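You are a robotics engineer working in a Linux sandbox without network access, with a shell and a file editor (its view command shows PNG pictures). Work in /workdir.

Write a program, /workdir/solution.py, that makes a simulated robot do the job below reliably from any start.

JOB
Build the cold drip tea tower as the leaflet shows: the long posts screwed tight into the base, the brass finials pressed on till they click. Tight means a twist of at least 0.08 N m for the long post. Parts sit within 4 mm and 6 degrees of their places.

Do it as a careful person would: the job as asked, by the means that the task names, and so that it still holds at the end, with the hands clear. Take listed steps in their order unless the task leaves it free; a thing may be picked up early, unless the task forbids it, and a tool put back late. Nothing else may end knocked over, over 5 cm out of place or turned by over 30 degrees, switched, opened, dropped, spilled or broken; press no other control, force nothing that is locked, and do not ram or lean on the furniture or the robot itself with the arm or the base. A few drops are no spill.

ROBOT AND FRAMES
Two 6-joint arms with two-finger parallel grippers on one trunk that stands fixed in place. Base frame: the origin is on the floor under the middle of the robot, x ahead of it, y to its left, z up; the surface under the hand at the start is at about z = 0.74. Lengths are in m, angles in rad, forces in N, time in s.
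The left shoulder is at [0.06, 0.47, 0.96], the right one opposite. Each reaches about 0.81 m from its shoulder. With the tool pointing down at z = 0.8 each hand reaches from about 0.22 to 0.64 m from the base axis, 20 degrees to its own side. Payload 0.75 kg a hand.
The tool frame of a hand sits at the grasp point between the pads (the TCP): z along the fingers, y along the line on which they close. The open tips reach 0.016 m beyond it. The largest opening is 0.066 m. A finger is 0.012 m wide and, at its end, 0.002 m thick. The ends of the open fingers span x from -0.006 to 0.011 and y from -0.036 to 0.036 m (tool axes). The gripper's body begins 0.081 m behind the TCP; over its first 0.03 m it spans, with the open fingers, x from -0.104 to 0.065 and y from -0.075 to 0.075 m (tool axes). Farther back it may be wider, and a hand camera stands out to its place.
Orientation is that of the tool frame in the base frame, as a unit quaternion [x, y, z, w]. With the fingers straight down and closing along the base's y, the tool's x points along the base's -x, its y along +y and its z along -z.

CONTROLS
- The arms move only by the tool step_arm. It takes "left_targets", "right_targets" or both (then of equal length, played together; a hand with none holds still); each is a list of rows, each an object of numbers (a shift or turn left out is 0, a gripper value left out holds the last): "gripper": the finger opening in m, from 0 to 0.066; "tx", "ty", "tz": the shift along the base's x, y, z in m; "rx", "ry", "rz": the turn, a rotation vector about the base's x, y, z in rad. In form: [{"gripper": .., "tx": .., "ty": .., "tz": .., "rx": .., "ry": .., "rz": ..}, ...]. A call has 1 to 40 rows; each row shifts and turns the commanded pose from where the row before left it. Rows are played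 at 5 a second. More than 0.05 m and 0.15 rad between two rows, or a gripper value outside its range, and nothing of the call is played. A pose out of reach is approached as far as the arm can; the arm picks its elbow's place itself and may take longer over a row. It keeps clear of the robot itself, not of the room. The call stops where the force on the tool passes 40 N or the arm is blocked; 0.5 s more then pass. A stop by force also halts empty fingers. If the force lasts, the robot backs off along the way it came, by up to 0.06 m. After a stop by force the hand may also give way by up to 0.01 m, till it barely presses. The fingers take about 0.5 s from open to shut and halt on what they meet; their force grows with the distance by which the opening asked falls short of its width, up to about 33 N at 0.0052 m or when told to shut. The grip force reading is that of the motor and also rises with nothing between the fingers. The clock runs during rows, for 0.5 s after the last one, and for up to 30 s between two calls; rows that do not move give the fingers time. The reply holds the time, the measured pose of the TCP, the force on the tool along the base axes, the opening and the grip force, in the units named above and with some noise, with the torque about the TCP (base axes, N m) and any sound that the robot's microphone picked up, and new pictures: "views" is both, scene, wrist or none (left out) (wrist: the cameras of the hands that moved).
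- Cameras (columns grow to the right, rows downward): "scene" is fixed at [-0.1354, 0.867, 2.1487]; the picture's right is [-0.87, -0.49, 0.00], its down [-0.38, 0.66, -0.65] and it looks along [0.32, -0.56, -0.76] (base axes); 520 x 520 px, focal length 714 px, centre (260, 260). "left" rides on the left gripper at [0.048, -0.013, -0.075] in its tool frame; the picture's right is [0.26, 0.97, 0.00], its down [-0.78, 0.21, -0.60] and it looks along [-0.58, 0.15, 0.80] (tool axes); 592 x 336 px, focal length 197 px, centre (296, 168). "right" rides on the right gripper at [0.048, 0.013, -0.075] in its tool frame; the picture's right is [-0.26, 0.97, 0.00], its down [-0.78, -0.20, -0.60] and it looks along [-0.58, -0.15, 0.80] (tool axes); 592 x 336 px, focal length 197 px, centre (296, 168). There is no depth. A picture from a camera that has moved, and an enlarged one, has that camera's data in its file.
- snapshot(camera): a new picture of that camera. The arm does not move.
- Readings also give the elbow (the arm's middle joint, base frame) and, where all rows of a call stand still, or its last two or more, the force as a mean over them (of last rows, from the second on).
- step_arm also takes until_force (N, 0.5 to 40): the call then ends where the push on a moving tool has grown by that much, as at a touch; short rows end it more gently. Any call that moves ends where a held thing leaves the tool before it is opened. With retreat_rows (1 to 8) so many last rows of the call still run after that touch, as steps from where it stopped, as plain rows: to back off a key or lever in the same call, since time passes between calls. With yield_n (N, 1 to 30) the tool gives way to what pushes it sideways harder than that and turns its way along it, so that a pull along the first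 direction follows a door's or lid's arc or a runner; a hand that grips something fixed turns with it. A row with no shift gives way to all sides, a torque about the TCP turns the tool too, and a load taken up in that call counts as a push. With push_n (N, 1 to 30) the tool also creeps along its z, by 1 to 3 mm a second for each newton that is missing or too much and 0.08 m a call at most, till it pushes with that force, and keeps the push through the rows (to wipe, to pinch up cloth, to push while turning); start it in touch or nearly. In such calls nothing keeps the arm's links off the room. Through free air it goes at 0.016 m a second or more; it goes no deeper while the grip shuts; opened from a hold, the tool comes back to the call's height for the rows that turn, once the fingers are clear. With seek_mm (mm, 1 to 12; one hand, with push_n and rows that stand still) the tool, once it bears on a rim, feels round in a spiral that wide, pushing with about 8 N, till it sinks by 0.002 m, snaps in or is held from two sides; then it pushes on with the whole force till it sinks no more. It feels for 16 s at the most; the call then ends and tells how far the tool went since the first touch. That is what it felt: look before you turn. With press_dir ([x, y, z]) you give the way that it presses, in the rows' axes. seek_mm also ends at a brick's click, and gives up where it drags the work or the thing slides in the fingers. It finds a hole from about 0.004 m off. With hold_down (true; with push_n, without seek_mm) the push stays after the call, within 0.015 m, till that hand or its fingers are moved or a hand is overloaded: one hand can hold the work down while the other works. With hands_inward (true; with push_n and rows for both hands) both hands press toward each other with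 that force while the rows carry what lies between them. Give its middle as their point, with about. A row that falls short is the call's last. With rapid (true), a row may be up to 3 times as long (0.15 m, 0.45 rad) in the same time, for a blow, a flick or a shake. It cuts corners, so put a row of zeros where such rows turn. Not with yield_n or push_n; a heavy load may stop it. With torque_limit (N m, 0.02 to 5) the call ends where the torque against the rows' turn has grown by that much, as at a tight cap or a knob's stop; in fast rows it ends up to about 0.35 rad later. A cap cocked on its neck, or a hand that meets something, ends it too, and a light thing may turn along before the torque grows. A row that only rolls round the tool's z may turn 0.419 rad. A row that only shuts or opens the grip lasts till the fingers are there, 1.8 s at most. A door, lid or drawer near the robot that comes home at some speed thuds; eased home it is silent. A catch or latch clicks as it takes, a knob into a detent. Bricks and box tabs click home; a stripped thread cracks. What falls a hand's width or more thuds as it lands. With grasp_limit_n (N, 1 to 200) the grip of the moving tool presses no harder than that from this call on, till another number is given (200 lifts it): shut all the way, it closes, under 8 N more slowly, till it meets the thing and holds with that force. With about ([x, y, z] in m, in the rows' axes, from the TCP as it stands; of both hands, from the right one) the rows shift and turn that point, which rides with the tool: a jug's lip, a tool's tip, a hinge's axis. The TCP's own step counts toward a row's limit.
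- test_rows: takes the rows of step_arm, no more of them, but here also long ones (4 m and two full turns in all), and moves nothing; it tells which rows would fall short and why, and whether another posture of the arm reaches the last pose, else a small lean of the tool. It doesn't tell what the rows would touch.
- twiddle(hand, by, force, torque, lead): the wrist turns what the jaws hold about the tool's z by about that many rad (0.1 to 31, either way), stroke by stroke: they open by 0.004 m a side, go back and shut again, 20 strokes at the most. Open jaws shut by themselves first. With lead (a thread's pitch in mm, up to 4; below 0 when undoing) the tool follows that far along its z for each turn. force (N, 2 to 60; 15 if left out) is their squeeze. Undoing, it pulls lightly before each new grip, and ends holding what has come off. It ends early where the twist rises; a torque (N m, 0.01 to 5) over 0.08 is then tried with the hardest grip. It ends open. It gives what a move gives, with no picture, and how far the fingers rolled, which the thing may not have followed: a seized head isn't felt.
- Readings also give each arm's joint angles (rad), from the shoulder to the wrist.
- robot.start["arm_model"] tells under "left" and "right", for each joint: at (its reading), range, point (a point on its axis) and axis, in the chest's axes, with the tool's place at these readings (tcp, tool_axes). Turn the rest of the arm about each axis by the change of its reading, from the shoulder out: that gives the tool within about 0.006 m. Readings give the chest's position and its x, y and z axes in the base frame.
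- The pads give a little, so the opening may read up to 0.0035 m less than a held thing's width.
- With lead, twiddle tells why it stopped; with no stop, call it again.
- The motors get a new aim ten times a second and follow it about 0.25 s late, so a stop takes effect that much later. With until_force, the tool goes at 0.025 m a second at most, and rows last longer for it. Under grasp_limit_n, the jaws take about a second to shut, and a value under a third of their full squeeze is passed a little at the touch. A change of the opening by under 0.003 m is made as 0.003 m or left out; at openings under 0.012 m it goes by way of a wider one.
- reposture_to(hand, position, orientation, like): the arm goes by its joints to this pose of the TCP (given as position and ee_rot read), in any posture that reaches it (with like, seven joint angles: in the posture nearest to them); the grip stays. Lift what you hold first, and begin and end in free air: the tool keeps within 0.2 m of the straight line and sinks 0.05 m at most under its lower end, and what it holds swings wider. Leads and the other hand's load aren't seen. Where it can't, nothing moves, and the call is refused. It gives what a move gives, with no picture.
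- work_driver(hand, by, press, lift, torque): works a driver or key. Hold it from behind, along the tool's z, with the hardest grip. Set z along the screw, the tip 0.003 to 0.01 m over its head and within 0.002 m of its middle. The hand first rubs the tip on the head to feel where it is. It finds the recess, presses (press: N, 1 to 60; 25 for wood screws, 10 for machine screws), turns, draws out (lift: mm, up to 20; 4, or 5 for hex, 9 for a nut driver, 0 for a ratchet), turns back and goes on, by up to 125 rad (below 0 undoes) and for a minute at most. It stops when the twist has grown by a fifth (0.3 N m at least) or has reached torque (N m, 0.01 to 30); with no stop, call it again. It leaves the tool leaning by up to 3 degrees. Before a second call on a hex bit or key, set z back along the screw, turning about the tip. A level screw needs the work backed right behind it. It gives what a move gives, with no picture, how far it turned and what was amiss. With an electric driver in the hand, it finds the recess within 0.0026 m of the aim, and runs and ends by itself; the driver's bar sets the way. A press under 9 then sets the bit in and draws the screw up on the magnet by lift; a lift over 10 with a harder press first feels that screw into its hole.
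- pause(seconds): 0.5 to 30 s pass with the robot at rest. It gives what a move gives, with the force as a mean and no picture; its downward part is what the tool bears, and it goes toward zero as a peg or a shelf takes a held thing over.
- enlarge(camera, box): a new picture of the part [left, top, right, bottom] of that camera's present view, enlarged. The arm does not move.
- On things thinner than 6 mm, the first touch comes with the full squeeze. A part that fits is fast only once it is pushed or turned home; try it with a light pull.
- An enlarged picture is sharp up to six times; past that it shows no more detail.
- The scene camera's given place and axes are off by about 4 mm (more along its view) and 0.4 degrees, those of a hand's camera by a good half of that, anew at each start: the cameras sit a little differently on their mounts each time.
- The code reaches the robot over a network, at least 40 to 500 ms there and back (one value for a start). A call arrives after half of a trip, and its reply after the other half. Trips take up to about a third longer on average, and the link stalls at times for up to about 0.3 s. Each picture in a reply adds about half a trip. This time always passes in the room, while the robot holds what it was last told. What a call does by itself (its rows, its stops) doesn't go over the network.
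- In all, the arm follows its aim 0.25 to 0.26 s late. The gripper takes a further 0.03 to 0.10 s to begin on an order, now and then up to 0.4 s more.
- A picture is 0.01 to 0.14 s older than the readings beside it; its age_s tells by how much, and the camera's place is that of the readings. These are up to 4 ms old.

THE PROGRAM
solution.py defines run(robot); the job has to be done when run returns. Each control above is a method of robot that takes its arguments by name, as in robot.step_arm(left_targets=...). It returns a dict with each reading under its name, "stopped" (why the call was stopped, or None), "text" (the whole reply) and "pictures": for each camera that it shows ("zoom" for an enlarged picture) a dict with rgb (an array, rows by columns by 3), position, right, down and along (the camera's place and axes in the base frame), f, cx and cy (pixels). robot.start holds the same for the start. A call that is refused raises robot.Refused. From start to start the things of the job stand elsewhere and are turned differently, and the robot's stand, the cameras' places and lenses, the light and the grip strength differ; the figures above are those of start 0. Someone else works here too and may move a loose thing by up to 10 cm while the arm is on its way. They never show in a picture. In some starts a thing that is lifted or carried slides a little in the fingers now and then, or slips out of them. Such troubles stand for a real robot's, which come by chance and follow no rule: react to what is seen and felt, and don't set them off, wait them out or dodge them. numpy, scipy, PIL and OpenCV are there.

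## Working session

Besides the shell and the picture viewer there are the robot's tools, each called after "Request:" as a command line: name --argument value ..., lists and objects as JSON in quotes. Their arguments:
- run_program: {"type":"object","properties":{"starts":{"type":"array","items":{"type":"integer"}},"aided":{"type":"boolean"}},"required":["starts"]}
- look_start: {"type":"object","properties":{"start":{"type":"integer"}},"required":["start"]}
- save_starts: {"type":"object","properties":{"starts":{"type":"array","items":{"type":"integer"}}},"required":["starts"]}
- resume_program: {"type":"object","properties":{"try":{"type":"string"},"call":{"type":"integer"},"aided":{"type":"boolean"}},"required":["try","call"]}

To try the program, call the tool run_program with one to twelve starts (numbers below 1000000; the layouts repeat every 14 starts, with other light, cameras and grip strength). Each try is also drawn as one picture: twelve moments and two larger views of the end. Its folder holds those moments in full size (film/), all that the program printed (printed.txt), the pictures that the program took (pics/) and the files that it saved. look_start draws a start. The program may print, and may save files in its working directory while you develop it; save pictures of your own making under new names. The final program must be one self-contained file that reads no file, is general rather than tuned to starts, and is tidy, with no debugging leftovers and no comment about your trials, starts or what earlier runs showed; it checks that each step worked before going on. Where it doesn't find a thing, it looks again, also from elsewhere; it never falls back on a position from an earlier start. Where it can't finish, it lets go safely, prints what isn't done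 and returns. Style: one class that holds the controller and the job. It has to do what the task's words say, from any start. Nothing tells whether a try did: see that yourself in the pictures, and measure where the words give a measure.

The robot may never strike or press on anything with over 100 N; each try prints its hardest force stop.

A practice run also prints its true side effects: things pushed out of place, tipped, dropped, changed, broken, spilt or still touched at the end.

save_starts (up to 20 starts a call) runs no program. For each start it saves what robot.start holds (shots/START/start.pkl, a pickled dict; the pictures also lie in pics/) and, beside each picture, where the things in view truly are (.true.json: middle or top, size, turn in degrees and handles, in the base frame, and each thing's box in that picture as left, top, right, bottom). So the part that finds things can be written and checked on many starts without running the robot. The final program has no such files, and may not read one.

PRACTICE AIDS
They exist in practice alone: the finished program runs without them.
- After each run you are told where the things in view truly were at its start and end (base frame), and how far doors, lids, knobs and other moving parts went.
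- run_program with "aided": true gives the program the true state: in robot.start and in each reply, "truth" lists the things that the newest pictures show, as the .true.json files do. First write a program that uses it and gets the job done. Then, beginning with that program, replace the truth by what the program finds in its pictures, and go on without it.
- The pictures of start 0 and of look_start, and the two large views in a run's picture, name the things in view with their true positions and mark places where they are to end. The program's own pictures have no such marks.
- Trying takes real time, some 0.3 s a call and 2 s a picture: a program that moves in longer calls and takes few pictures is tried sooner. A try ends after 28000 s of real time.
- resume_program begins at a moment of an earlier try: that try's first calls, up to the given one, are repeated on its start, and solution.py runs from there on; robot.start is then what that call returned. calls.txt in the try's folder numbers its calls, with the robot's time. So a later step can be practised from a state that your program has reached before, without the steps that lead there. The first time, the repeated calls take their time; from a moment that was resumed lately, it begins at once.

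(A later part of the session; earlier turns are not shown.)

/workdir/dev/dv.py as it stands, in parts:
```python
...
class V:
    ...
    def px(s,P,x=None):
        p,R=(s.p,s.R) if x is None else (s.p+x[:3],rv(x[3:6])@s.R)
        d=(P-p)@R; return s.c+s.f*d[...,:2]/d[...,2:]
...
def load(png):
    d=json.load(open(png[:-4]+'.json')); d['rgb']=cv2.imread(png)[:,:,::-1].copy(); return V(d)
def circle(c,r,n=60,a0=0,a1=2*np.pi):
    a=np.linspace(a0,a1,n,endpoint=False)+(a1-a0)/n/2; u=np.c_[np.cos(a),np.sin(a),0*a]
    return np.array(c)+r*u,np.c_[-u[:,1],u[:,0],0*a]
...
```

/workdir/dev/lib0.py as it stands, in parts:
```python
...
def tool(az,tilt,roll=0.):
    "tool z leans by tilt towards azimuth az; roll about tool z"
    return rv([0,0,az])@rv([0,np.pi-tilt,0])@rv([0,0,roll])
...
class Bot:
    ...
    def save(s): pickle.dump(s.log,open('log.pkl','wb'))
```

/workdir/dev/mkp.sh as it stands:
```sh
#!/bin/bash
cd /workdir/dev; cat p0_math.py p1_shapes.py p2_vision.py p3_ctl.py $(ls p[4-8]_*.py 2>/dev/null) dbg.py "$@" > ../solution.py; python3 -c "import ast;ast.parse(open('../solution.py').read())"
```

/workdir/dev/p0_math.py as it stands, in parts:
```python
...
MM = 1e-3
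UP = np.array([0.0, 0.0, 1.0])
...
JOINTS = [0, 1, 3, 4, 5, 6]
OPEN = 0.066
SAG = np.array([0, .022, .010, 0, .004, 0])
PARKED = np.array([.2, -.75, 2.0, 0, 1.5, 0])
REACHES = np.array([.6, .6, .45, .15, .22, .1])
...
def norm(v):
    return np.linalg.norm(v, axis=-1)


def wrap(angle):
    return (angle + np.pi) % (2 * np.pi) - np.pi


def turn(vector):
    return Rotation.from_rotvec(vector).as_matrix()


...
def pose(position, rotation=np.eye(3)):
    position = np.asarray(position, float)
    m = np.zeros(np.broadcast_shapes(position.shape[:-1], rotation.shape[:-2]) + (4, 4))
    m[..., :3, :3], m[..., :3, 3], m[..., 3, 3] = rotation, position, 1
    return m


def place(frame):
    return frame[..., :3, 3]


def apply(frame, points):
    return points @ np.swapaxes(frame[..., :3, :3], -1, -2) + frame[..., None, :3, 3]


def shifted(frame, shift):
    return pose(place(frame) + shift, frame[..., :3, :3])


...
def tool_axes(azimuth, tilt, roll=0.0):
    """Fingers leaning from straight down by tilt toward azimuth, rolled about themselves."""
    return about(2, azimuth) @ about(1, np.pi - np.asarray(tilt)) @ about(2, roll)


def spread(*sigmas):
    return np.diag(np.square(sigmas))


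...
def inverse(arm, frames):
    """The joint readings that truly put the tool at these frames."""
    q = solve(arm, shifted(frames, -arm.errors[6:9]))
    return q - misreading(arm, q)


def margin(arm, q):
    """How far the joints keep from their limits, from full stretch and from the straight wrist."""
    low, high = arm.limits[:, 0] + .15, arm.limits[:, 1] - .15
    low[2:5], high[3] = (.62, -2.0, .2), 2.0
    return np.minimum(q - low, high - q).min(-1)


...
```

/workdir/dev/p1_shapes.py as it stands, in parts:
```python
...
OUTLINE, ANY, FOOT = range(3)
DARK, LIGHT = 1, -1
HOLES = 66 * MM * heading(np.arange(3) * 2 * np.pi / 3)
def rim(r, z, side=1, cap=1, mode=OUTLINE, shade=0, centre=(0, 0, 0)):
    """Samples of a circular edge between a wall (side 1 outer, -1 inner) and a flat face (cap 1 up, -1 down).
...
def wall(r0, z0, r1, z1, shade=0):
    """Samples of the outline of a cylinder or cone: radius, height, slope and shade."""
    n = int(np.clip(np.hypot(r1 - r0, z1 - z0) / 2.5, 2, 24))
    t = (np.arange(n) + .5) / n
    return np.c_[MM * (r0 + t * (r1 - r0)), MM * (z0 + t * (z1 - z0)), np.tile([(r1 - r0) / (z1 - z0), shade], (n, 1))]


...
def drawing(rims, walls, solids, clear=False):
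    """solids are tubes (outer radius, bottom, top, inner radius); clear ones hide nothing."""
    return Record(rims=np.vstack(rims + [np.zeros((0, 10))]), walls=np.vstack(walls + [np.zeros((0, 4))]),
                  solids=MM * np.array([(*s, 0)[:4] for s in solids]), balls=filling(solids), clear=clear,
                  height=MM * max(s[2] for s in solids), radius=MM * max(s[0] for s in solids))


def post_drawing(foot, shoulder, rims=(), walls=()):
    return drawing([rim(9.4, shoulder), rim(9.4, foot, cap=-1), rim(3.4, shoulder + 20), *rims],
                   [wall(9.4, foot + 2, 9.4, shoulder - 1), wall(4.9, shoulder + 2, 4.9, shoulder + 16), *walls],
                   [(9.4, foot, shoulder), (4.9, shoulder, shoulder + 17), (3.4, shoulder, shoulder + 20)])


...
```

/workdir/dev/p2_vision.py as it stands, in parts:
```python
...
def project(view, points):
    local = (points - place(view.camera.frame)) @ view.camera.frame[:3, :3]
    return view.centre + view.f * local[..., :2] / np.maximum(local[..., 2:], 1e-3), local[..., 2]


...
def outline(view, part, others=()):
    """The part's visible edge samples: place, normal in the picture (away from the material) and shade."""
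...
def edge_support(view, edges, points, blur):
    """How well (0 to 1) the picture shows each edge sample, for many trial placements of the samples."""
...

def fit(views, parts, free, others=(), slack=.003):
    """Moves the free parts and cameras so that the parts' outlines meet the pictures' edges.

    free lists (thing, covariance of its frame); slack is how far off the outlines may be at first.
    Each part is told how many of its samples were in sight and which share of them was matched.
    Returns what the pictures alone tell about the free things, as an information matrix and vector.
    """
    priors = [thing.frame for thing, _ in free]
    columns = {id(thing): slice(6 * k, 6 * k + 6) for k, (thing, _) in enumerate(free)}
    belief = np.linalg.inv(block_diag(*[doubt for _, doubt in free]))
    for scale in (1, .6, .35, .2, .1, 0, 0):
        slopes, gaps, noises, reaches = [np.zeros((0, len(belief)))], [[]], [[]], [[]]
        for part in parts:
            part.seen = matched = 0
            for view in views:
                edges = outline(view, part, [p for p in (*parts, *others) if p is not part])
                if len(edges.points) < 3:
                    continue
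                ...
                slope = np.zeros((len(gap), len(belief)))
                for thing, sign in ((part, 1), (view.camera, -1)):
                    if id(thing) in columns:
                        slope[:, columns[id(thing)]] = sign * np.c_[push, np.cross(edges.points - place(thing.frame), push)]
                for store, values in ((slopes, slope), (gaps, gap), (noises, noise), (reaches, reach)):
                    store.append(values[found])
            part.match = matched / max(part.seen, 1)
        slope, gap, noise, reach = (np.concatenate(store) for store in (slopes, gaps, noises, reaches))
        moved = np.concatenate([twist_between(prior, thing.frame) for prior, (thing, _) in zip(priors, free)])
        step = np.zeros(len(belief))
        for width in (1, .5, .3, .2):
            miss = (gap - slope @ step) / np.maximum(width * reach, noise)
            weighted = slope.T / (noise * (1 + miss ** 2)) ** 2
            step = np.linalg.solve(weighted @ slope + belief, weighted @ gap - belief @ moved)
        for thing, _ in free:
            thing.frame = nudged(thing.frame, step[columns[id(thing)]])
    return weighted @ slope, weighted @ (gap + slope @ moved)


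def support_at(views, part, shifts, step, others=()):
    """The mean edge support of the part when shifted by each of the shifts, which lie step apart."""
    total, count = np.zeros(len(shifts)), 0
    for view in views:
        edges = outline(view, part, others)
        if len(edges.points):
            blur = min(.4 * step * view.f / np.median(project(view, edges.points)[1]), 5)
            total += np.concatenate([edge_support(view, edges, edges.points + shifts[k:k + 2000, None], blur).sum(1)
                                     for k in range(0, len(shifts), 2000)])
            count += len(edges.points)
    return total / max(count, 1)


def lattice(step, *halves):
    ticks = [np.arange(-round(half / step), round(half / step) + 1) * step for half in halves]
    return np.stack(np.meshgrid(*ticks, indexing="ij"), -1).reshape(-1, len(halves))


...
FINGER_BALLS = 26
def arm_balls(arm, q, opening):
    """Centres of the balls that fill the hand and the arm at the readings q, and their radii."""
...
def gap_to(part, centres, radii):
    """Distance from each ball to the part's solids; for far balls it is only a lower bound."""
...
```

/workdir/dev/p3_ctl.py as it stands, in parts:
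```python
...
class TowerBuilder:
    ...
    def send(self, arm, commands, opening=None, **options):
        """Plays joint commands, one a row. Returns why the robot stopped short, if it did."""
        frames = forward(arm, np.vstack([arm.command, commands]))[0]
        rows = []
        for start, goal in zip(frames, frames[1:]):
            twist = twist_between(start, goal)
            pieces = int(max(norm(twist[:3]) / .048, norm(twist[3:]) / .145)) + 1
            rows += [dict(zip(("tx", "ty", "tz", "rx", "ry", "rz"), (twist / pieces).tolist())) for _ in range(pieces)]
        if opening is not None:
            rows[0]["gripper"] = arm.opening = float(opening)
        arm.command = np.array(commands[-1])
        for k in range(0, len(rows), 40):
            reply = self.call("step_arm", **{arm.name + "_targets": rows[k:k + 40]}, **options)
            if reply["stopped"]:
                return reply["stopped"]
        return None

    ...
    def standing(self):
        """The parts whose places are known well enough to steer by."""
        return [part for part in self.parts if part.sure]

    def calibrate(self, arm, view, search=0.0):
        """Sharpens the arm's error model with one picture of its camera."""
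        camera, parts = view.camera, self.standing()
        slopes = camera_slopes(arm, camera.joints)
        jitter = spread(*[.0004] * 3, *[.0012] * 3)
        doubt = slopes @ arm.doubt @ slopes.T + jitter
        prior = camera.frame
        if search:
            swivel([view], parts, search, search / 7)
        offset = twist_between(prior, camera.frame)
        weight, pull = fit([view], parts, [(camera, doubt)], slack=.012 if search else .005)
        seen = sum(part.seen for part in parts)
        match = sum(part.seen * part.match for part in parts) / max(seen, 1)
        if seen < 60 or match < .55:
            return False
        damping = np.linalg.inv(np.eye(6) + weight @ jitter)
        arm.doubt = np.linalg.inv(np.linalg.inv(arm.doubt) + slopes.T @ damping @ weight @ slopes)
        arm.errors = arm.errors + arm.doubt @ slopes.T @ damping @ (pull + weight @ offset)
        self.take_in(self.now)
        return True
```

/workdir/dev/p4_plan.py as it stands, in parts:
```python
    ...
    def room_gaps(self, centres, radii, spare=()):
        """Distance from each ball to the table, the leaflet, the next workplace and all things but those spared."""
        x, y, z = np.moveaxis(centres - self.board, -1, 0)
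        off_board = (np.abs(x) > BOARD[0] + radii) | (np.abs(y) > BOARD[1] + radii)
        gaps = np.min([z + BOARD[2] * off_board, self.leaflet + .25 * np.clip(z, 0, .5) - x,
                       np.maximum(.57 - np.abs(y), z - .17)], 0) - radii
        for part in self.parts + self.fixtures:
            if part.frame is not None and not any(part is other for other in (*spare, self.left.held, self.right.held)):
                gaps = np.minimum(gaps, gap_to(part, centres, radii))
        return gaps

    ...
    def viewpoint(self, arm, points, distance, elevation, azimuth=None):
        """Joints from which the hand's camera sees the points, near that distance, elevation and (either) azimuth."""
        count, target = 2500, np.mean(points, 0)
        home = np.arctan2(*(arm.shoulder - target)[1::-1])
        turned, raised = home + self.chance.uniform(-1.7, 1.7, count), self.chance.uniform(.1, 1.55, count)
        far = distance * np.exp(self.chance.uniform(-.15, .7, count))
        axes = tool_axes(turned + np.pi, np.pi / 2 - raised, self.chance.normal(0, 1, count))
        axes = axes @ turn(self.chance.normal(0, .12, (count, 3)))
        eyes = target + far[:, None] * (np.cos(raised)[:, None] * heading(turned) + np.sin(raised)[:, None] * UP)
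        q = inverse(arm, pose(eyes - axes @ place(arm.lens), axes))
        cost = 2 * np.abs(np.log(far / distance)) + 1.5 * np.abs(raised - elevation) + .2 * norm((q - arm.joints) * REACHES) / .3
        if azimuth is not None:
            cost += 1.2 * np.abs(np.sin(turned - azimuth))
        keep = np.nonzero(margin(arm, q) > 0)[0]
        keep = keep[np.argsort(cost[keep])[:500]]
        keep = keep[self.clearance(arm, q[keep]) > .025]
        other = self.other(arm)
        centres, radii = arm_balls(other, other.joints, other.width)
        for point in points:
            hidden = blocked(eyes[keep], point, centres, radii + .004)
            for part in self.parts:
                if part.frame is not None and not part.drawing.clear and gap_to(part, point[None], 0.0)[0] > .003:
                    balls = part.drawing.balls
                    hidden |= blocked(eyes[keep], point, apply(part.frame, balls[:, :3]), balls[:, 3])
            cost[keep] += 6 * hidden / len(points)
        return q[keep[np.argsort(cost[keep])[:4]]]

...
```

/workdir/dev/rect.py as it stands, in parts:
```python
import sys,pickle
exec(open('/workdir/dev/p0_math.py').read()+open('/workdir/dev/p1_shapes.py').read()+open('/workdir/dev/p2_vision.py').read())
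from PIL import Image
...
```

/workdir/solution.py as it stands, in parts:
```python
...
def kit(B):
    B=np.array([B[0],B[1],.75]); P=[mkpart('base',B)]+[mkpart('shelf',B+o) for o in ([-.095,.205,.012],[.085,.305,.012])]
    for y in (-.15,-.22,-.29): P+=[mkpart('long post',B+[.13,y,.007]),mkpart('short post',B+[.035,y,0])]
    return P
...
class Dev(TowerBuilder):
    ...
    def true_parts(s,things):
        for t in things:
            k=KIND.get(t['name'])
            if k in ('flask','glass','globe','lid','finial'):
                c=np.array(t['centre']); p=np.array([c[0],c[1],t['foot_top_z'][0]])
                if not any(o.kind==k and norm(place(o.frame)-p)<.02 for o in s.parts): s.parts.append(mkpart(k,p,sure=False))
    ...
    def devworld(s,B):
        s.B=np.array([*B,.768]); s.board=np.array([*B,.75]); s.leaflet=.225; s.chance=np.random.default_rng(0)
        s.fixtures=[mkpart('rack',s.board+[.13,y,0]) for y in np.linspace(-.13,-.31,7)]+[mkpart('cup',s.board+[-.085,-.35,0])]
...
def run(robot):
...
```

View /tmp/r.png

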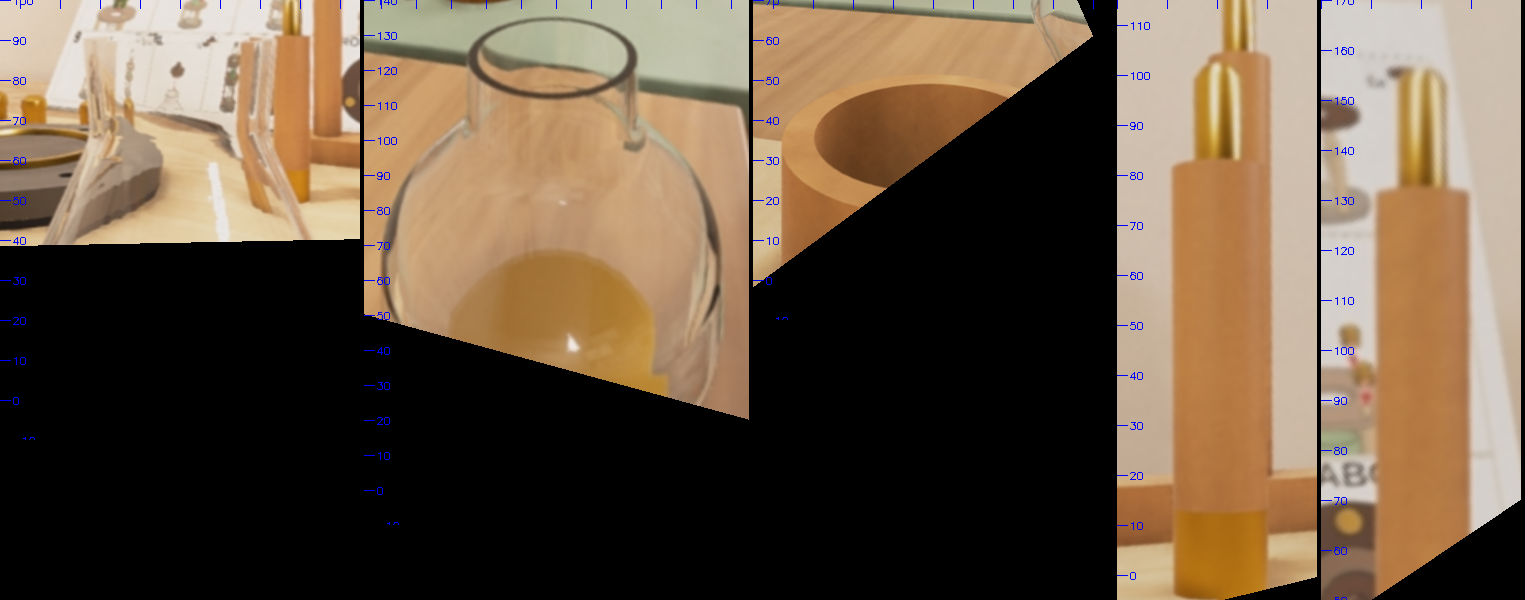

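View /workdir/runs/015_start6/film.png

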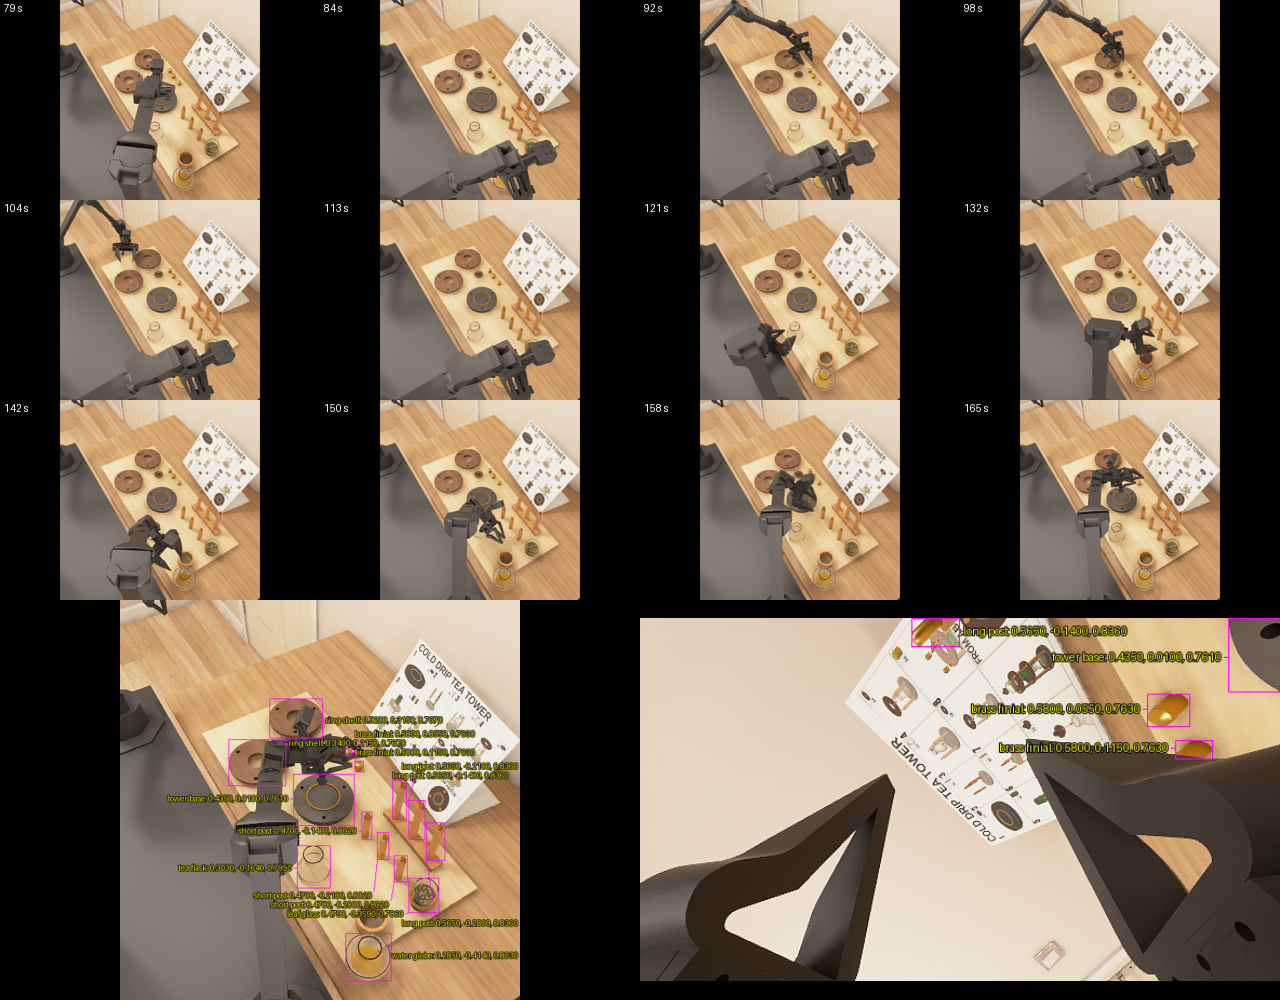

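```bash
cd /workdir/dev; python3 - <<'E'
from dv import *
from PIL import Image
ims=[]
for s in (0,6,13):
    v=load(f'/workdir/shots/{s}/pics/000_scene.png'); im=cv2.resize(v.rgb,None,fx=1,fy=1).copy()
    for z,col in ((.84,(255,0,0)),(.88,(0,255,0))):
      for x in (.1,.15,.2):
        P=np.c_[np.full(60,x),np.linspace(-.65,.65,60),np.full(60,z)]
        for u in v.px(P): cv2.circle(im,(int(u[0]),int(u[1])),0,col,-1)
    ims.append(im)
Image.fromarray(np.hstack(ims)).save('/tmp/r.png')
E
```

```text
(no output)
```

View /tmp/r.png

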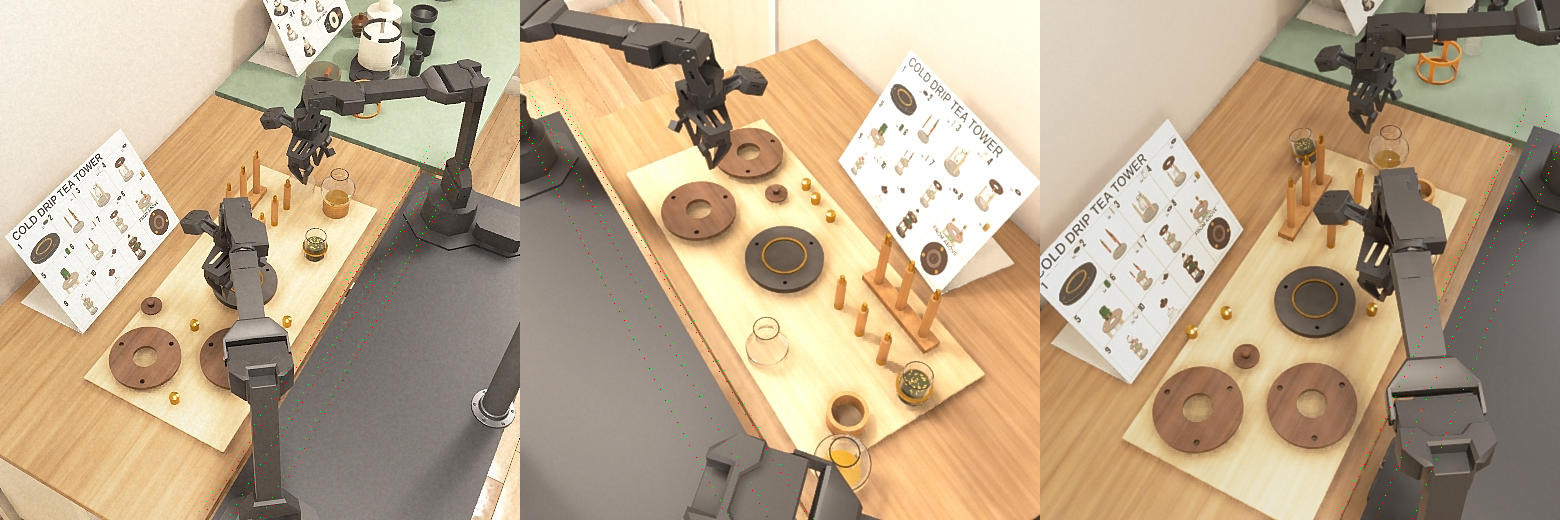

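```bash
cd /workdir/dev; python3 - <<'E'
import re
def sub(f,a,b):
    s=open(f).read(); assert s.count(a)==1,(f,a,s.count(a)); open(f,'w').write(s.replace(a,b))
s=open('p1_shapes.py').read()
i=s.index('def post_drawing'); 
s=s[:i]+'''def post_drawing(foot, shoulder, top, rims=(), walls=(), solids=()):
    return drawing([rim(9.4, shoulder), rim(9.4, foot, cap=-1), rim(3.4, top), *rims],
                   [wall(9.4, foot + 2, 9.4, shoulder - 1), wall(4.9, shoulder + 2, 4.9, top - 4), *walls],
                   [(9.4, foot, shoulder), (4.9, shoulder, top - 3), (3.4, shoulder, top), *solids])


def dark_lip(outer, inner, z):
    return [rim(outer, z, mode=ANY, shade=DARK), rim(inner, z, side=-1, mode=ANY, shade=DARK)]


DRAWINGS = {
    "base": drawing([rim(82, 18, shade=DARK), rim(46, 22, shade=LIGHT), rim(46, 18, mode=FOOT, shade=LIGHT),
                     rim(42, 22, side=-1, shade=LIGHT), rim(42, 18, side=-1, mode=FOOT, shade=LIGHT)]
                    + [rim(4.35, 18, side=-1, mode=ANY, shade=LIGHT, centre=c) for c in HOLES],
                    [], [(82, 0, 18), (46, 18, 22, 42)]),
    "shelf": drawing([rim(82, 10, shade=DARK), rim(82, 0, cap=-1, shade=DARK), rim(28.2, 10, side=-1, shade=DARK)]
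                     + [rim(5.5, 10, side=-1, mode=ANY, centre=c) for c in HOLES], [], [(82, 0, 10, 28.2)]),
    "long post": post_drawing(8, 133.5, 158, solids=[(4, 0, 8)]),
    "short post": post_drawing(0, 85, 105, [rim(9.4, 15, mode=FOOT)]),
    "flask": drawing(dark_lip(24, 21.2, 90), [],
                     [(40, 0, 30), (34, 30, 42), (28, 42, 54), (23, 54, 62), (21, 62, 78), (24, 78, 90)], clear=True),
    "globe": drawing(dark_lip(24, 21.2, 126), [],
                     [(14, 0, 20), (36, 20, 40), (46, 40, 85), (40, 85, 95), (31, 95, 103), (24, 103, 126)], clear=True),
    "glass": drawing(dark_lip(27, 24.5, 72) + [rim(32.5, 32), rim(32.5, 28, cap=-1)], [],
                     [(27, 0, 72), (32.5, 28, 32)], clear=True),
    "lid": drawing([rim(26, 13, shade=DARK), rim(26, 8, cap=-1), rim(20.4, 0, cap=-1), rim(7.8, 31, mode=ANY)],
                   [wall(8.4, 14, 9.9, 27)], [(20.4, 0, 8), (26, 8, 13), (8.3, 13, 22), (9.4, 22, 29), (7.8, 29, 31)]),
    "finial": drawing([rim(10.5, 0, cap=-1), rim(10.5, 22.5)],
                      [wall(10.5, 1, 10.5, 12), wall(10.7, 13.8, 12, 17.3), wall(12, 17.7, 10.6, 22), wall(10, 22.9, 6, 25)],
                      [(10.5, 0, 22.5), (11.4, 16, 19.5), (7.5, 22, 24.4), (3, 24, 26)]),
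    "rack": drawing([], [], [(21, 0, 22)]),
    "cup": drawing([], [], [(37, 0, 37, 28)]),
}


def handling(heights, width, spare, squeeze, rise, depth=0, offset=0):
    """Where on its axis a part is gripped, how wide it is there and how much wider the fingers open.

    rise is how far above its seat it comes in; depth moves the grip toward the fingertips, offset off the axis.
    """
    return Record(heights=MM * np.array(heights), width=MM * width, opening=min(MM * (width + spare), OPEN),
                  squeeze=squeeze, rise=MM * rise, depth=MM * depth, offset=MM * offset)


HANDLING = {
    "long post": handling((68, 85, 105), 18.8, 16, 200, 35),
    "short post": handling((55, 70), 18.8, 16, 200, 40),
    "shelf": handling((5,), 54, 12, 200, 50, depth=4, offset=55),
    "flask": handling((74, 82), 44, 18, 20, 170, depth=3),
    "glass": handling((55, 62), 54, 12, 20, 60, depth=3),
    "globe": handling((116,), 48, 18, 25, 70, depth=3),
    "finial": handling((14, 17), 23, 14, 200, 35, depth=8),
    "lid": handling((24,), 19, 16, 15, 35, depth=8),
}


'''
open('p1_shapes.py','w').write(s)

sub('p2_vision.py','def fit(views, parts, free, others=(), slack=.003):','def fit(views, parts, free, doubt, others=(), slack=.003):')
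sub('p2_vision.py','free lists (thing, covariance of its frame); slack','doubt is the covariance of the free things\' frames; slack')
sub('p2_vision.py','''    priors = [thing.frame for thing, _ in free]
    columns = {id(thing): slice(6 * k, 6 * k + 6) for k, (thing, _) in enumerate(free)}
    belief = np.linalg.inv(block_diag(*[doubt for _, doubt in free]))''','''    priors = [thing.frame for thing in free]
    columns = {id(thing): slice(6 * k, 6 * k + 6) for k, thing in enumerate(free)}
    belief = np.linalg.inv(doubt + 1e-10 * np.eye(len(doubt)))''')
sub('p2_vision.py','for prior, (thing, _) in zip(priors, free)','for prior, thing in zip(priors, free)')
sub('p2_vision.py','        for thing, _ in free:','        for thing in free:')
s=open('p2_vision.py').read(); i=s.index('def support_at'); j=s.index('def lattice')
s=s[:i]+'''def support_at(views, part, frames, step, others=()):
    """The mean edge support of the part at each of these nearby frames, which lie step apart."""
    moves = frames @ np.linalg.inv(part.frame)
    total, count = np.zeros(len(moves)), 0
    for view in views:
        edges = outline(view, part, others)
        if len(edges.points):
            blur = min(.4 * step * view.f / np.median(project(view, edges.points)[1]), 5)
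            total += np.concatenate([edge_support(view, edges, apply(moves[k:k + 2000], edges.points), blur).sum(1)
                                     for k in range(0, len(moves), 2000)])
            count += len(edges.points)
    return total / max(count, 1)


'''+s[j:]
open('p2_vision.py','w').write(s)
sub('p3_ctl.py','fit([view], parts, [(camera, doubt)], slack','fit([view], parts, [camera], doubt, slack')
sub('p3_ctl.py','''            if reply["stopped"]:
                return reply["stopped"]''','''            if reply["stopped"] or "out of reach" in reply["text"]:
                return reply["stopped"] or "out of reach"''')
sub('p3_ctl.py','return [part for part in self.parts if part.sure]','return [part for part in self.parts if part.sure and not self.carried(part)]\n\n    def carried(self, part):\n        return any(part is arm.held for arm in self.arms)')
sub('p0_math.py','''def spread(*sigmas):
    return np.diag(np.square(sigmas))
''','''def backed(frames, distance):
    return shifted(frames, -distance * frames[..., :3, 2])


def spread(*sigmas):
    return np.diag(np.square(sigmas))


def riding(things, frame):
    """How the things' frames move with a twist of this frame, taken along its own axes."""
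    axes = frame[:3, :3]
    return np.vstack([np.block([[axes, np.cross(axes.T, place(thing.frame) - place(frame)).T], [0 * axes, axes]])
                      for thing in things])


def shared(things, frame, *sigmas):
    """The covariance of the things' frames if they move as one with this frame."""
    slopes = riding(things, frame)
    return slopes @ spread(*sigmas) @ slopes.T
''')
sub('p4_plan.py','''        for part in self.parts + self.fixtures:
            if part.frame is not None and not any(part is other for other in (*spare, self.left.held, self.right.held)):''','''        gaps = np.minimum(gaps, np.maximum(centres[..., 0] - PLATFORM[0], centres[..., 2] - PLATFORM[1]) - radii)
        for part in self.parts + self.fixtures:
            if part.frame is not None and not self.carried(part) and not any(part is other for other in spare):''')
sub('p4_plan.py','Distance from each ball to the table, the leaflet, the next workplace and all things but those spared.','Distance from each ball to the table, leaflet, next workplace, platform and all things but those spared.')
sub('p0_math.py','OPEN = 0.066\n','OPEN = 0.066\nPLATFORM = (.20, .845)\n')
sub('p4_plan.py','''        axes = axes @ turn(self.chance.normal(0, .12, (count, 3)))''','''        axes = axes @ turn(self.chance.normal([.08 * arm.side, .36, 0], .1, (count, 3)))''')
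sub('p0_math.py','    low[2:5], high[3] = (.62, -2.0, .2), 2.0','    low[2:5], high[2:4] = (.62, -2.0, .2), (2.4, 2.0)')
E
cat > p5_grasp.py <<'E'
    # ------------------------------------------------------------ choosing a grasp

    def site_costs(self, arm, part, frame, tools, rise):
        """How awkward it is to hold the part at that frame with each tool frame, to come and go, and to raise it."""
        how, stand_in = HANDLING[part.kind], Record(drawing=part.drawing, frame=frame)
        tools = frame @ tools.reshape(-1, 4, 4)
        poses = [backed(tools, back) for back in (0, .02, APPROACH)]
        poses += [shifted(tools, rise * k * UP) for k in ((.25, .5, 1) if rise > .08 else (1,))]
        q = inverse(arm, np.stack(poses, 1))
        room = margin(arm, q).min(1)
        costs = np.where(room > 0, .08 / (np.maximum(room, 0) + .04), np.inf)
        for k in range(q.shape[1]):
            alive = np.nonzero(np.isfinite(costs))[0]
            centres, radii = arm_balls(arm, q[alive, k], how.opening if k < 3 else how.width)
            gaps = self.room_gaps(centres, radii, [part])
            if k < 3:
                gaps = np.minimum(gaps, gap_to(stand_in, centres, radii) + .005 * (np.arange(len(radii)) < FINGER_BALLS))
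            gap = np.minimum(2 * gaps[:, :FINGER_BALLS].min(1), gaps[:, FINGER_BALLS:].min(1))
            costs[alive] += np.where(gap > .003, np.maximum(.015 / np.maximum(gap, .003) - 1, 0) / (1 + k), np.inf)
        return costs

    def choose_grasp(self, part, seat, sweep=0):
        """The easiest way to take the part to the seat and turn it there by so many steps of azimuth, or None."""
        how, best = HANDLING[part.kind], None
        options = [(height, tilt, roll, side) for height in how.heights for tilt in np.arange(0, 1.75, .12)
                   for roll in (0, np.pi) for side in {how.offset, -how.offset}]
        height, tilt, roll, side = np.array(options).T[:, :, None]
        axes = tool_axes(AZIMUTHS, tilt, roll)
        tools = pose(height[..., None] * UP + side[..., None] * axes[..., 1] - how.depth * axes[..., 2], axes)
        bias = 1.5 * (roll > 0) + 25 * (height - how.heights[0]) + 2 * np.maximum(tilt - .8, 0)
        period = len(AZIMUTHS) // 3 if part.kind == "shelf" else 1
        for arm in self.arms:
            picks = self.site_costs(arm, part, part.frame, tools, LIFT).reshape(len(options), -1, period)
            rows = np.nonzero(np.isfinite(picks).any((1, 2)))[0]
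            if not len(rows):
                continue
            puts = self.site_costs(arm, part, seat, tools[rows], how.rise).reshape(len(rows), -1)
            puts = np.max([np.roll(puts, k, 1) for k in range(sweep + 1)], 0).reshape(len(rows), -1, period)
            costs = picks[rows].min(1) + puts.min(1) + bias[rows]
            row, phase = np.unravel_index(costs.argmin(), costs.shape)
            if costs[row, phase] < (best.cost if best else np.inf):
                first, last = picks[rows[row], :, phase].argmin(), puts[row, :, phase].argmin()
                best = Record(arm=arm, cost=costs[row, phase], tool=tools[rows[row], first * period + phase],
                              spin=AZIMUTHS[last * period] - AZIMUTHS[first * period])
        return best

E
python3 - <<'E'
s=open('/workdir/dev/p0_math.py').read()
s=s.replace('PLATFORM = (.20, .845)\n','PLATFORM = (.20, .845)\nAPPROACH = .05\nLIFT = .045\nAZIMUTHS = np.arange(36) * np.pi / 18\n')
open('/workdir/dev/p0_math.py','w').write(s)
E
cat > offline.py <<'E'
import subprocess,pickle,json
subprocess.run(['bash','/workdir/dev/mkp.sh'],check=True)
exec(open('/workdir/solution.py').read())
BASES={0:(.435,-.09),10:(.435,-.09),4:(.485,-.09),2:(.485,.01),3:(.485,.01)}; BASES.update({k:(.435,.01) for k in (1,6,11,13)}); BASES.update({k:(.485,.06) for k in (5,7,8,9,12)})
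def world(k):
    st=pickle.load(open(f'/workdir/shots/{k}/start.pkl','rb')); b=Dev(Record(start=st)); b.parts=kit(BASES[k]); b.devworld(BASES[k])
    for c in ('scene','left','right'): b.true_parts(json.load(open(f'/workdir/shots/{k}/pics/000_{c}.true.json'))['things'])
    for a in b.arms: a.joints=PARKED*[a.side,1,1,1,1,1]
    return b
E
cat > t_grasp.py <<'E'
exec(open('/workdir/dev/offline.py').read())
import sys
for k in map(int,sys.argv[1:]):
    b=world(k); B=place(b.parts[0].frame); print('== start',k,B*1e3)
    steps=[('long post',B+h+.010*UP) for h in HOLES]+[('flask',B+.018*UP),('shelf',B+.1435*UP),('glass',B+.1255*UP)]+[('short post',B+h+.1535*UP) for h in HOLES]+[('shelf',B+.2385*UP)]+[('finial',B+h+.2485*UP) for h in HOLES]+[('globe',B+.218*UP),('lid',B+.336*UP)]
    used=[]
    for kind,p in steps:
        t=time.process_time(); c=[(b.choose_grasp(x,pose(p),9 if kind=='long post' else 0),x) for x in b.parts if x.kind==kind and not any(x is u for u in used)]
        if not c: print(kind,'none known'); continue
        g,x=min(c,key=lambda e:e[0].cost if e[0] else 1e9); used.append(x)
        if g:
            T=x.frame@g.tool; az=np.arctan2(T[1,2],T[0,2])
            print('%-10s'%kind,g.arm.name[0],'cost %.1f tilt %.2f roll %d h %.0f az %.0f -> %.0f'%(g.cost,np.arccos(-T[2,2]),T[2,0]>0,(g.tool[2,3]+HANDLING[kind].depth*g.tool[2,2])*1e3,np.degrees(az),np.degrees(wrap(az+g.spin))),'cpu %.1f'%((time.process_time()-t)/len(c)))
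        else: print('%-10s'%kind,'NO GRASP',place(x.frame)*1e3)
        x.frame=pose(p)
E
python3 t_grasp.py 6 4 12
```

```text
== start 6 [435.  10. 750.]
long post  r cost 0.9 tilt 0.72 roll 0 h 68 az 70 -> 90 cpu 0.3
long post  r cost 1.2 tilt 0.48 roll 0 h 85 az 50 -> 100 cpu 0.3
long post  r cost 0.8 tilt 0.48 roll 0 h 68 az 30 -> 70 cpu 0.3
flask      r cost 2.8 tilt 0.36 roll 0 h 74 az 160 -> 50 cpu 0.4
shelf      l cost 0.7 tilt 0.72 roll 0 h 5 az 20 -> -100 cpu 0.3
glass      r cost 0.3 tilt 0.60 roll 0 h 55 az 90 -> 40 cpu 0.3
short post r cost 0.3 tilt 0.72 roll 0 h 55 az 90 -> 50 cpu 0.3
short post r cost 0.3 tilt 0.72 roll 0 h 55 az -20 -> 40 cpu 0.3
short post r cost 0.3 tilt 0.48 roll 0 h 55 az 80 -> 30 cpu 0.3
shelf      l cost 0.7 tilt 0.72 roll 0 h 5 az -90 -> -90 cpu 0.3
finial     l cost 0.6 tilt 0.72 roll 0 h 17 az -60 -> -50 cpu 0.1
finial     l cost 0.5 tilt 0.60 roll 0 h 17 az -50 -> -20 cpu 0.1
finial     l cost 2.0 tilt 0.72 roll 0 h 17 az -70 -> -60 cpu 0.0
globe      r cost 0.7 tilt 0.84 roll 0 h 116 az -100 -> 50 cpu 0.1
lid        l cost 0.5 tilt 0.84 roll 0 h 24 az -70 -> -50 cpu 0.1
== start 4 [485. -90. 750.]
long post  r cost 0.6 tilt 0.60 roll 0 h 68 az 50 -> 80 cpu 0.3
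long post  r cost 0.6 tilt 0.60 roll 0 h 68 az 60 -> 80 cpu 0.3
long post  r cost 0.9 tilt 0.48 roll 0 h 68 az 30 -> 150 cpu 0.4
flask      r cost 1.2 tilt 0.36 roll 0 h 82 az 130 -> 50 cpu 0.3
shelf      r cost 1.0 tilt 0.72 roll 0 h 5 az 90 -> 90 cpu 0.1
glass      r cost 0.3 tilt 0.48 roll 0 h 55 az -80 -> 50 cpu 0.3
short post r cost 0.3 tilt 0.72 roll 0 h 55 az -30 -> 60 cpu 0.2
short post r cost 0.3 tilt 0.60 roll 0 h 55 az 70 -> 70 cpu 0.3
short post r cost 0.3 tilt 0.36 roll 0 h 55 az 60 -> 50 cpu 0.3
shelf      NO GRASP [570. 215. 762.]
finial     r cost 0.5 tilt 0.60 roll 0 h 17 az 10 -> 40 cpu 0.1
finial     r cost 0.9 tilt 0.48 roll 0 h 17 az 0 -> 50 cpu 0.1
finial     NO GRASP [656. 104. 750.]
globe      r cost 0.4 tilt 0.72 roll 0 h 116 az -110 -> 40 cpu 0.1
lid        NO GRASP [538.  78. 750.]
== start 12 [485.  60. 750.]
long post  NO GRASP [615. -90. 757.]
long post  NO GRASP [ 615. -160.  757.]
long post  NO GRASP [ 615. -230.  757.]
flask      NO GRASP [ 480. -365.  736.]
shelf      l cost 0.7 tilt 0.72 roll 0 h 5 az 30 -> -90 cpu 0.3
glass      NO GRASP [ 395. -222.  750.]
short post NO GRASP [520. -90. 750.]
short post NO GRASP [ 520. -160.  750.]
short post NO GRASP [ 520. -230.  750.]
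shelf      l cost 0.7 tilt 0.72 roll 0 h 5 az -80 -> -80 cpu 0.2
finial     l cost 0.5 tilt 0.72 roll 0 h 17 az -70 -> -40 cpu 0.2
finial     l cost 0.4 tilt 0.60 roll 0 h 17 az -60 -> -10 cpu 0.1
finial     l cost 0.7 tilt 0.72 roll 0 h 17 az -10 -> -40 cpu 0.1
globe      NO GRASP [ 605. -317.  750.]
lid        l cost 0.6 tilt 0.72 roll 0 h 24 az -90 -> -40 cpu 0.1
```

```bash
cd /workdir/dev; python3 - <<'E'
exec(open('/workdir/dev/offline.py').read())
for k in (6,12,5,7,8,9,2,3,4):
    b=world(k); print(k,[(a.shoulder*1e3,a.upper*1e3,a.fore,a.hand,a.sign) for a in b.arms[1:]], b.left.shoulder*1e3); 
print(b.right.limits)
E
```

```text
6 [(array([  60. , -469.9,  959.8]), array([ 59.5,  -0. , 300. ]), np.float64(0.30005377851311915), np.float64(0.19967045349775714), array([1., 1., 1., 1., 1., 1.]))] [ 60.  470.1 959.8]
12 [(array([  60. , -470.1,  960.1]), array([ 59.5,   0. , 300. ]), np.float64(0.3000429302616544), np.float64(0.19978243166004372), array([1., 1., 1., 1., 1., 1.]))] [ 60.  469.9 960.1]
5 [(array([  60. , -470. ,  959.9]), array([ 59.5,  -0. , 300. ]), np.float64(0.30004376347459716), np.float64(0.1997455130910329), array([1., 1., 1., 1., 1., 1.]))] [ 60.  470.  959.9]
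7 [(array([  59.9, -469.9,  960. ]), array([ 59.6,  -0. , 300. ]), np.float64(0.30004246366139575), np.float64(0.199773221428699), array([1., 1., 1., 1., 1., 1.]))] [ 59.9 470.1 960. ]
8 [(array([  59.9, -470.1,  960.2]), array([ 59.6,  -0. , 300. ]), np.float64(0.29995309633341005), np.float64(0.19973797836165258), array([1., 1., 1., 1., 1., 1.]))] [ 59.9 469.9 960.2]
9 [(array([  60. , -469.9,  960.3]), array([ 59.5,   0. , 300. ]), np.float64(0.2999411275567257), np.float64(0.19975577588645588), array([1., 1., 1., 1., 1., 1.]))] [ 60.  470.1 960.3]
2 [(array([  59.9, -470. ,  959.9]), array([ 59.6,   0. , 300. ]), np.float64(0.2999524962389878), np.float64(0.19964511013295566), array([1., 1., 1., 1., 1., 1.]))] [ 59.9 470.  959.9]
3 [(array([  60.1, -470.1,  960. ]), array([ 59.6,  -0. , 300. ]), np.float64(0.2999862330174503), np.float64(0.19974688983811487), array([1., 1., 1., 1., 1., 1.]))] [ 60.1 469.9 960. ]
4 [(array([  59.9, -470. ,  960. ]), array([ 59.6,   0. , 300. ]), np.float64(0.29998009933993963), np.float64(0.19974426149454194), array([1., 1., 1., 1., 1., 1.]))] [ 59.9 470.  960. ]
[[-3.1  3.1]
 [-1.8  1.2]
 [ 0.   3.1]
 [-3.1  3.1]
 [-1.8  2.2]
 [-3.1  3.1]]
```

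```bash
cd /workdir/dev; python3 - <<'E'
exec(open('/workdir/dev/offline.py').read())
b=world(12); B=place(b.parts[0].frame); arm=b.right
np.set_printoptions(precision=2)
for name,p in (('far',B+HOLES[0]+.078*UP),('left',B+HOLES[1]+.078*UP),('near',B+HOLES[2]+.078*UP),('glass',B+.18*UP),('globe',B+.335*UP)):
    print(name,p,norm(p-arm.shoulder))
    for tilt in (.6,.72,.84,.96,1.1,1.3,1.5):
        T=pose(p,tool_axes(AZIMUTHS,tilt)); q=inverse(arm,T); m=margin(arm,q); k=m.argmax()
        print('   ',tilt,'n ok',(m>0).sum(),'best',np.degrees(AZIMUTHS[k]).round(),q[k],m[k].round(2))
E
```

```text
far [0.55 0.06 0.83] 0.7345321095772465
    0.6 n ok 0 best 0.0 [ 0.95  1.32  0.2  -0.5   1.28  1.01] -0.42
    0.72 n ok 0 best 50.0 [ 0.81  1.13  0.64  0.06  0.66 -0.1 ] -0.05
    0.84 n ok 2 best 50.0 [ 0.81  1.05  0.85  0.12  0.41 -0.15] 0.02
    0.96 n ok 3 best 40.0 [ 0.86  1.02  0.97 -0.61  0.23  0.69] 0.03
    1.1 n ok 2 best 60.0 [ 0.75  1.03  1.05  1.63  0.26 -1.77] 0.04
    1.3 n ok 0 best 70.0 [ 0.69  1.11  1.01  1.98  0.56 -2.2 ] -0.04
    1.5 n ok 0 best 20.0 [ 0.99  1.22  0.93 -2.14  0.79  2.36] -0.15
left [0.45 0.12 0.83] 0.7183216471637822
    0.6 n ok 0 best 60.0 [ 0.97  1.13  0.58  0.06  0.83 -0.1 ] -0.06
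    0.72 n ok 4 best 60.0 [ 0.97  1.03  0.84  0.1   0.56 -0.14] 0.05
    0.84 n ok 6 best 60.0 [ 0.96  0.98  1.    0.19  0.33 -0.23] 0.1
    0.96 n ok 4 best 70.0 [ 0.91  0.97  1.07  1.02  0.3  -1.18] 0.1
    1.1 n ok 4 best 70.0 [ 0.9   0.97  1.16  1.82  0.29 -1.98] 0.09
    1.3 n ok 0 best 30.0 [ 1.14  1.08  1.09 -1.95  0.64  2.22] -0.0
    1.5 n ok 0 best 90.0 [ 0.78  1.22  0.94  2.01  0.9  -2.28] -0.14
near [0.45 0.   0.83] 0.6283222510908799
    0.6 n ok 15 best 70.0 [ 0.8   0.75  1.33  0.46  0.55 -0.75] 0.32
    0.72 n ok 14 best 80.0 [ 0.75  0.76  1.37  0.84  0.57 -1.27] 0.31
    0.84 n ok 10 best 80.0 [ 0.73  0.75  1.45  1.17  0.52 -1.6 ] 0.32
    0.96 n ok 10 best 80.0 [ 0.71  0.76  1.51  1.52  0.55 -1.95] 0.31
    1.1 n ok 8 best 90.0 [ 0.64  0.84  1.44  1.58  0.79 -2.13] 0.23
    1.3 n ok 4 best 90.0 [ 0.62  0.91  1.46  1.84  0.95 -2.37] 0.16
    1.5 n ok 0 best 10.0 [ 1.15  1.01  1.43 -2.    1.14  2.51] -0.0
glass [0.48 0.06 0.93] 0.6801007425374568
    0.6 n ok 5 best 50.0 [ 0.9   0.87  0.75 -0.02  0.92  0.03] 0.13
    0.72 n ok 7 best 50.0 [ 0.9   0.77  0.97 -0.03  0.67  0.04] 0.3
    0.84 n ok 9 best 70.0 [ 0.81  0.76  1.06  0.56  0.6  -0.76] 0.31
    0.96 n ok 10 best 30.0 [ 1.01  0.74  1.16 -0.89  0.51  1.11] 0.31
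    1.1 n ok 9 best 80.0 [ 0.73  0.77  1.18  1.29  0.61 -1.58] 0.3
    1.3 n ok 7 best 20.0 [ 1.09  0.81  1.24 -1.72  0.71  2.  ] 0.26
    1.5 n ok 3 best 90.0 [ 0.66  0.93  1.15  1.86  0.97 -2.15] 0.14
globe [0.48 0.06 1.08] 0.6908190935404145
    0.6 n ok 0 best 0.0 [ 1.04  0.93  0.2  -0.51  1.66  0.9 ] -0.42
    0.72 n ok 0 best 0.0 [ 1.07  0.95  0.2  -0.62  1.59  0.92] -0.42
    0.84 n ok 2 best 50.0 [ 0.9   0.7   0.65 -0.03  0.95  0.03] 0.03
    0.96 n ok 6 best 50.0 [ 0.9   0.59  0.9  -0.04  0.69  0.05] 0.28
    1.1 n ok 7 best 70.0 [ 0.78  0.58  1.    0.7   0.62 -0.81] 0.38
    1.3 n ok 8 best 80.0 [ 0.72  0.61  1.07  1.28  0.69 -1.41] 0.45
    1.5 n ok 7 best 90.0 [ 0.66  0.72  1.01  1.61  0.91 -1.72] 0.35
```

```bash
cd /workdir/dev; python3 - <<'E'
def sub(f,a,b):
    s=open(f).read(); assert s.count(a)==1,(f,a,s.count(a)); open(f,'w').write(s.replace(a,b))
sub('p4_plan.py','np.maximum(.57 - np.abs(y), z - .17)], 0)','np.max([.57 - np.abs(y), z - .17, .28 - centres[..., 0]], 0)], 0)')
E
python3 t_grasp.py 0 1 2 3 4 5 7 8 9 10 11 12 13 > /tmp/g.txt; grep -E "==|NO|none|cost ([3-9]|[0-9][0-9])" /tmp/g.txt
```

```text
== start 0 [435. -90. 750.]
== start 1 [435.  10. 750.]
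lid none known
== start 2 [485.  10. 750.]
long post  NO GRASP [ 615. -140.  757.]
flask      NO GRASP [ 358. -160.  750.]
lid        NO GRASP [625. -30. 750.]
== start 3 [485.  10. 750.]
long post  NO GRASP [ 615. -140.  757.]
flask      NO GRASP [335. -13. 750.]
lid        NO GRASP [625. -30. 750.]
== start 4 [485. -90. 750.]
finial     NO GRASP [656. 104. 750.]
lid        l cost 6.5 tilt 1.08 roll 0 h 24 az -70 -> -50 cpu 0.1
== start 5 [485.  60. 750.]
long post  NO GRASP [615. -90. 757.]
long post  NO GRASP [ 615. -160.  757.]
== start 7 [485.  60. 750.]
long post  NO GRASP [615. -90. 757.]
long post  NO GRASP [ 615. -160.  757.]
lid        NO GRASP [625.  20. 750.]
== start 8 [485.  60. 750.]
long post  NO GRASP [615. -90. 757.]
long post  NO GRASP [ 615. -160.  757.]
lid        NO GRASP [625.  20. 750.]
== start 9 [485.  60. 750.]
long post  NO GRASP [615. -90. 757.]
long post  NO GRASP [ 615. -160.  757.]
flask      NO GRASP [ 320. -160.  750.]
finial     l cost 4.1 tilt 0.96 roll 0 h 14 az -60 -> -90 cpu 0.0
finial     NO GRASP [701. 207. 736.]
== start 10 [435. -90. 750.]
== start 11 [435.  10. 750.]
finial     NO GRASP [671. 176. 734.]
lid        r cost 3.6 tilt 0.96 roll 0 h 24 az 70 -> 70 cpu 0.0
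== start 12 [485.  60. 750.]
long post  NO GRASP [615. -90. 757.]
long post  NO GRASP [ 615. -160.  757.]
flask      NO GRASP [ 480. -365.  736.]
== start 13 [435.  10. 750.]
```

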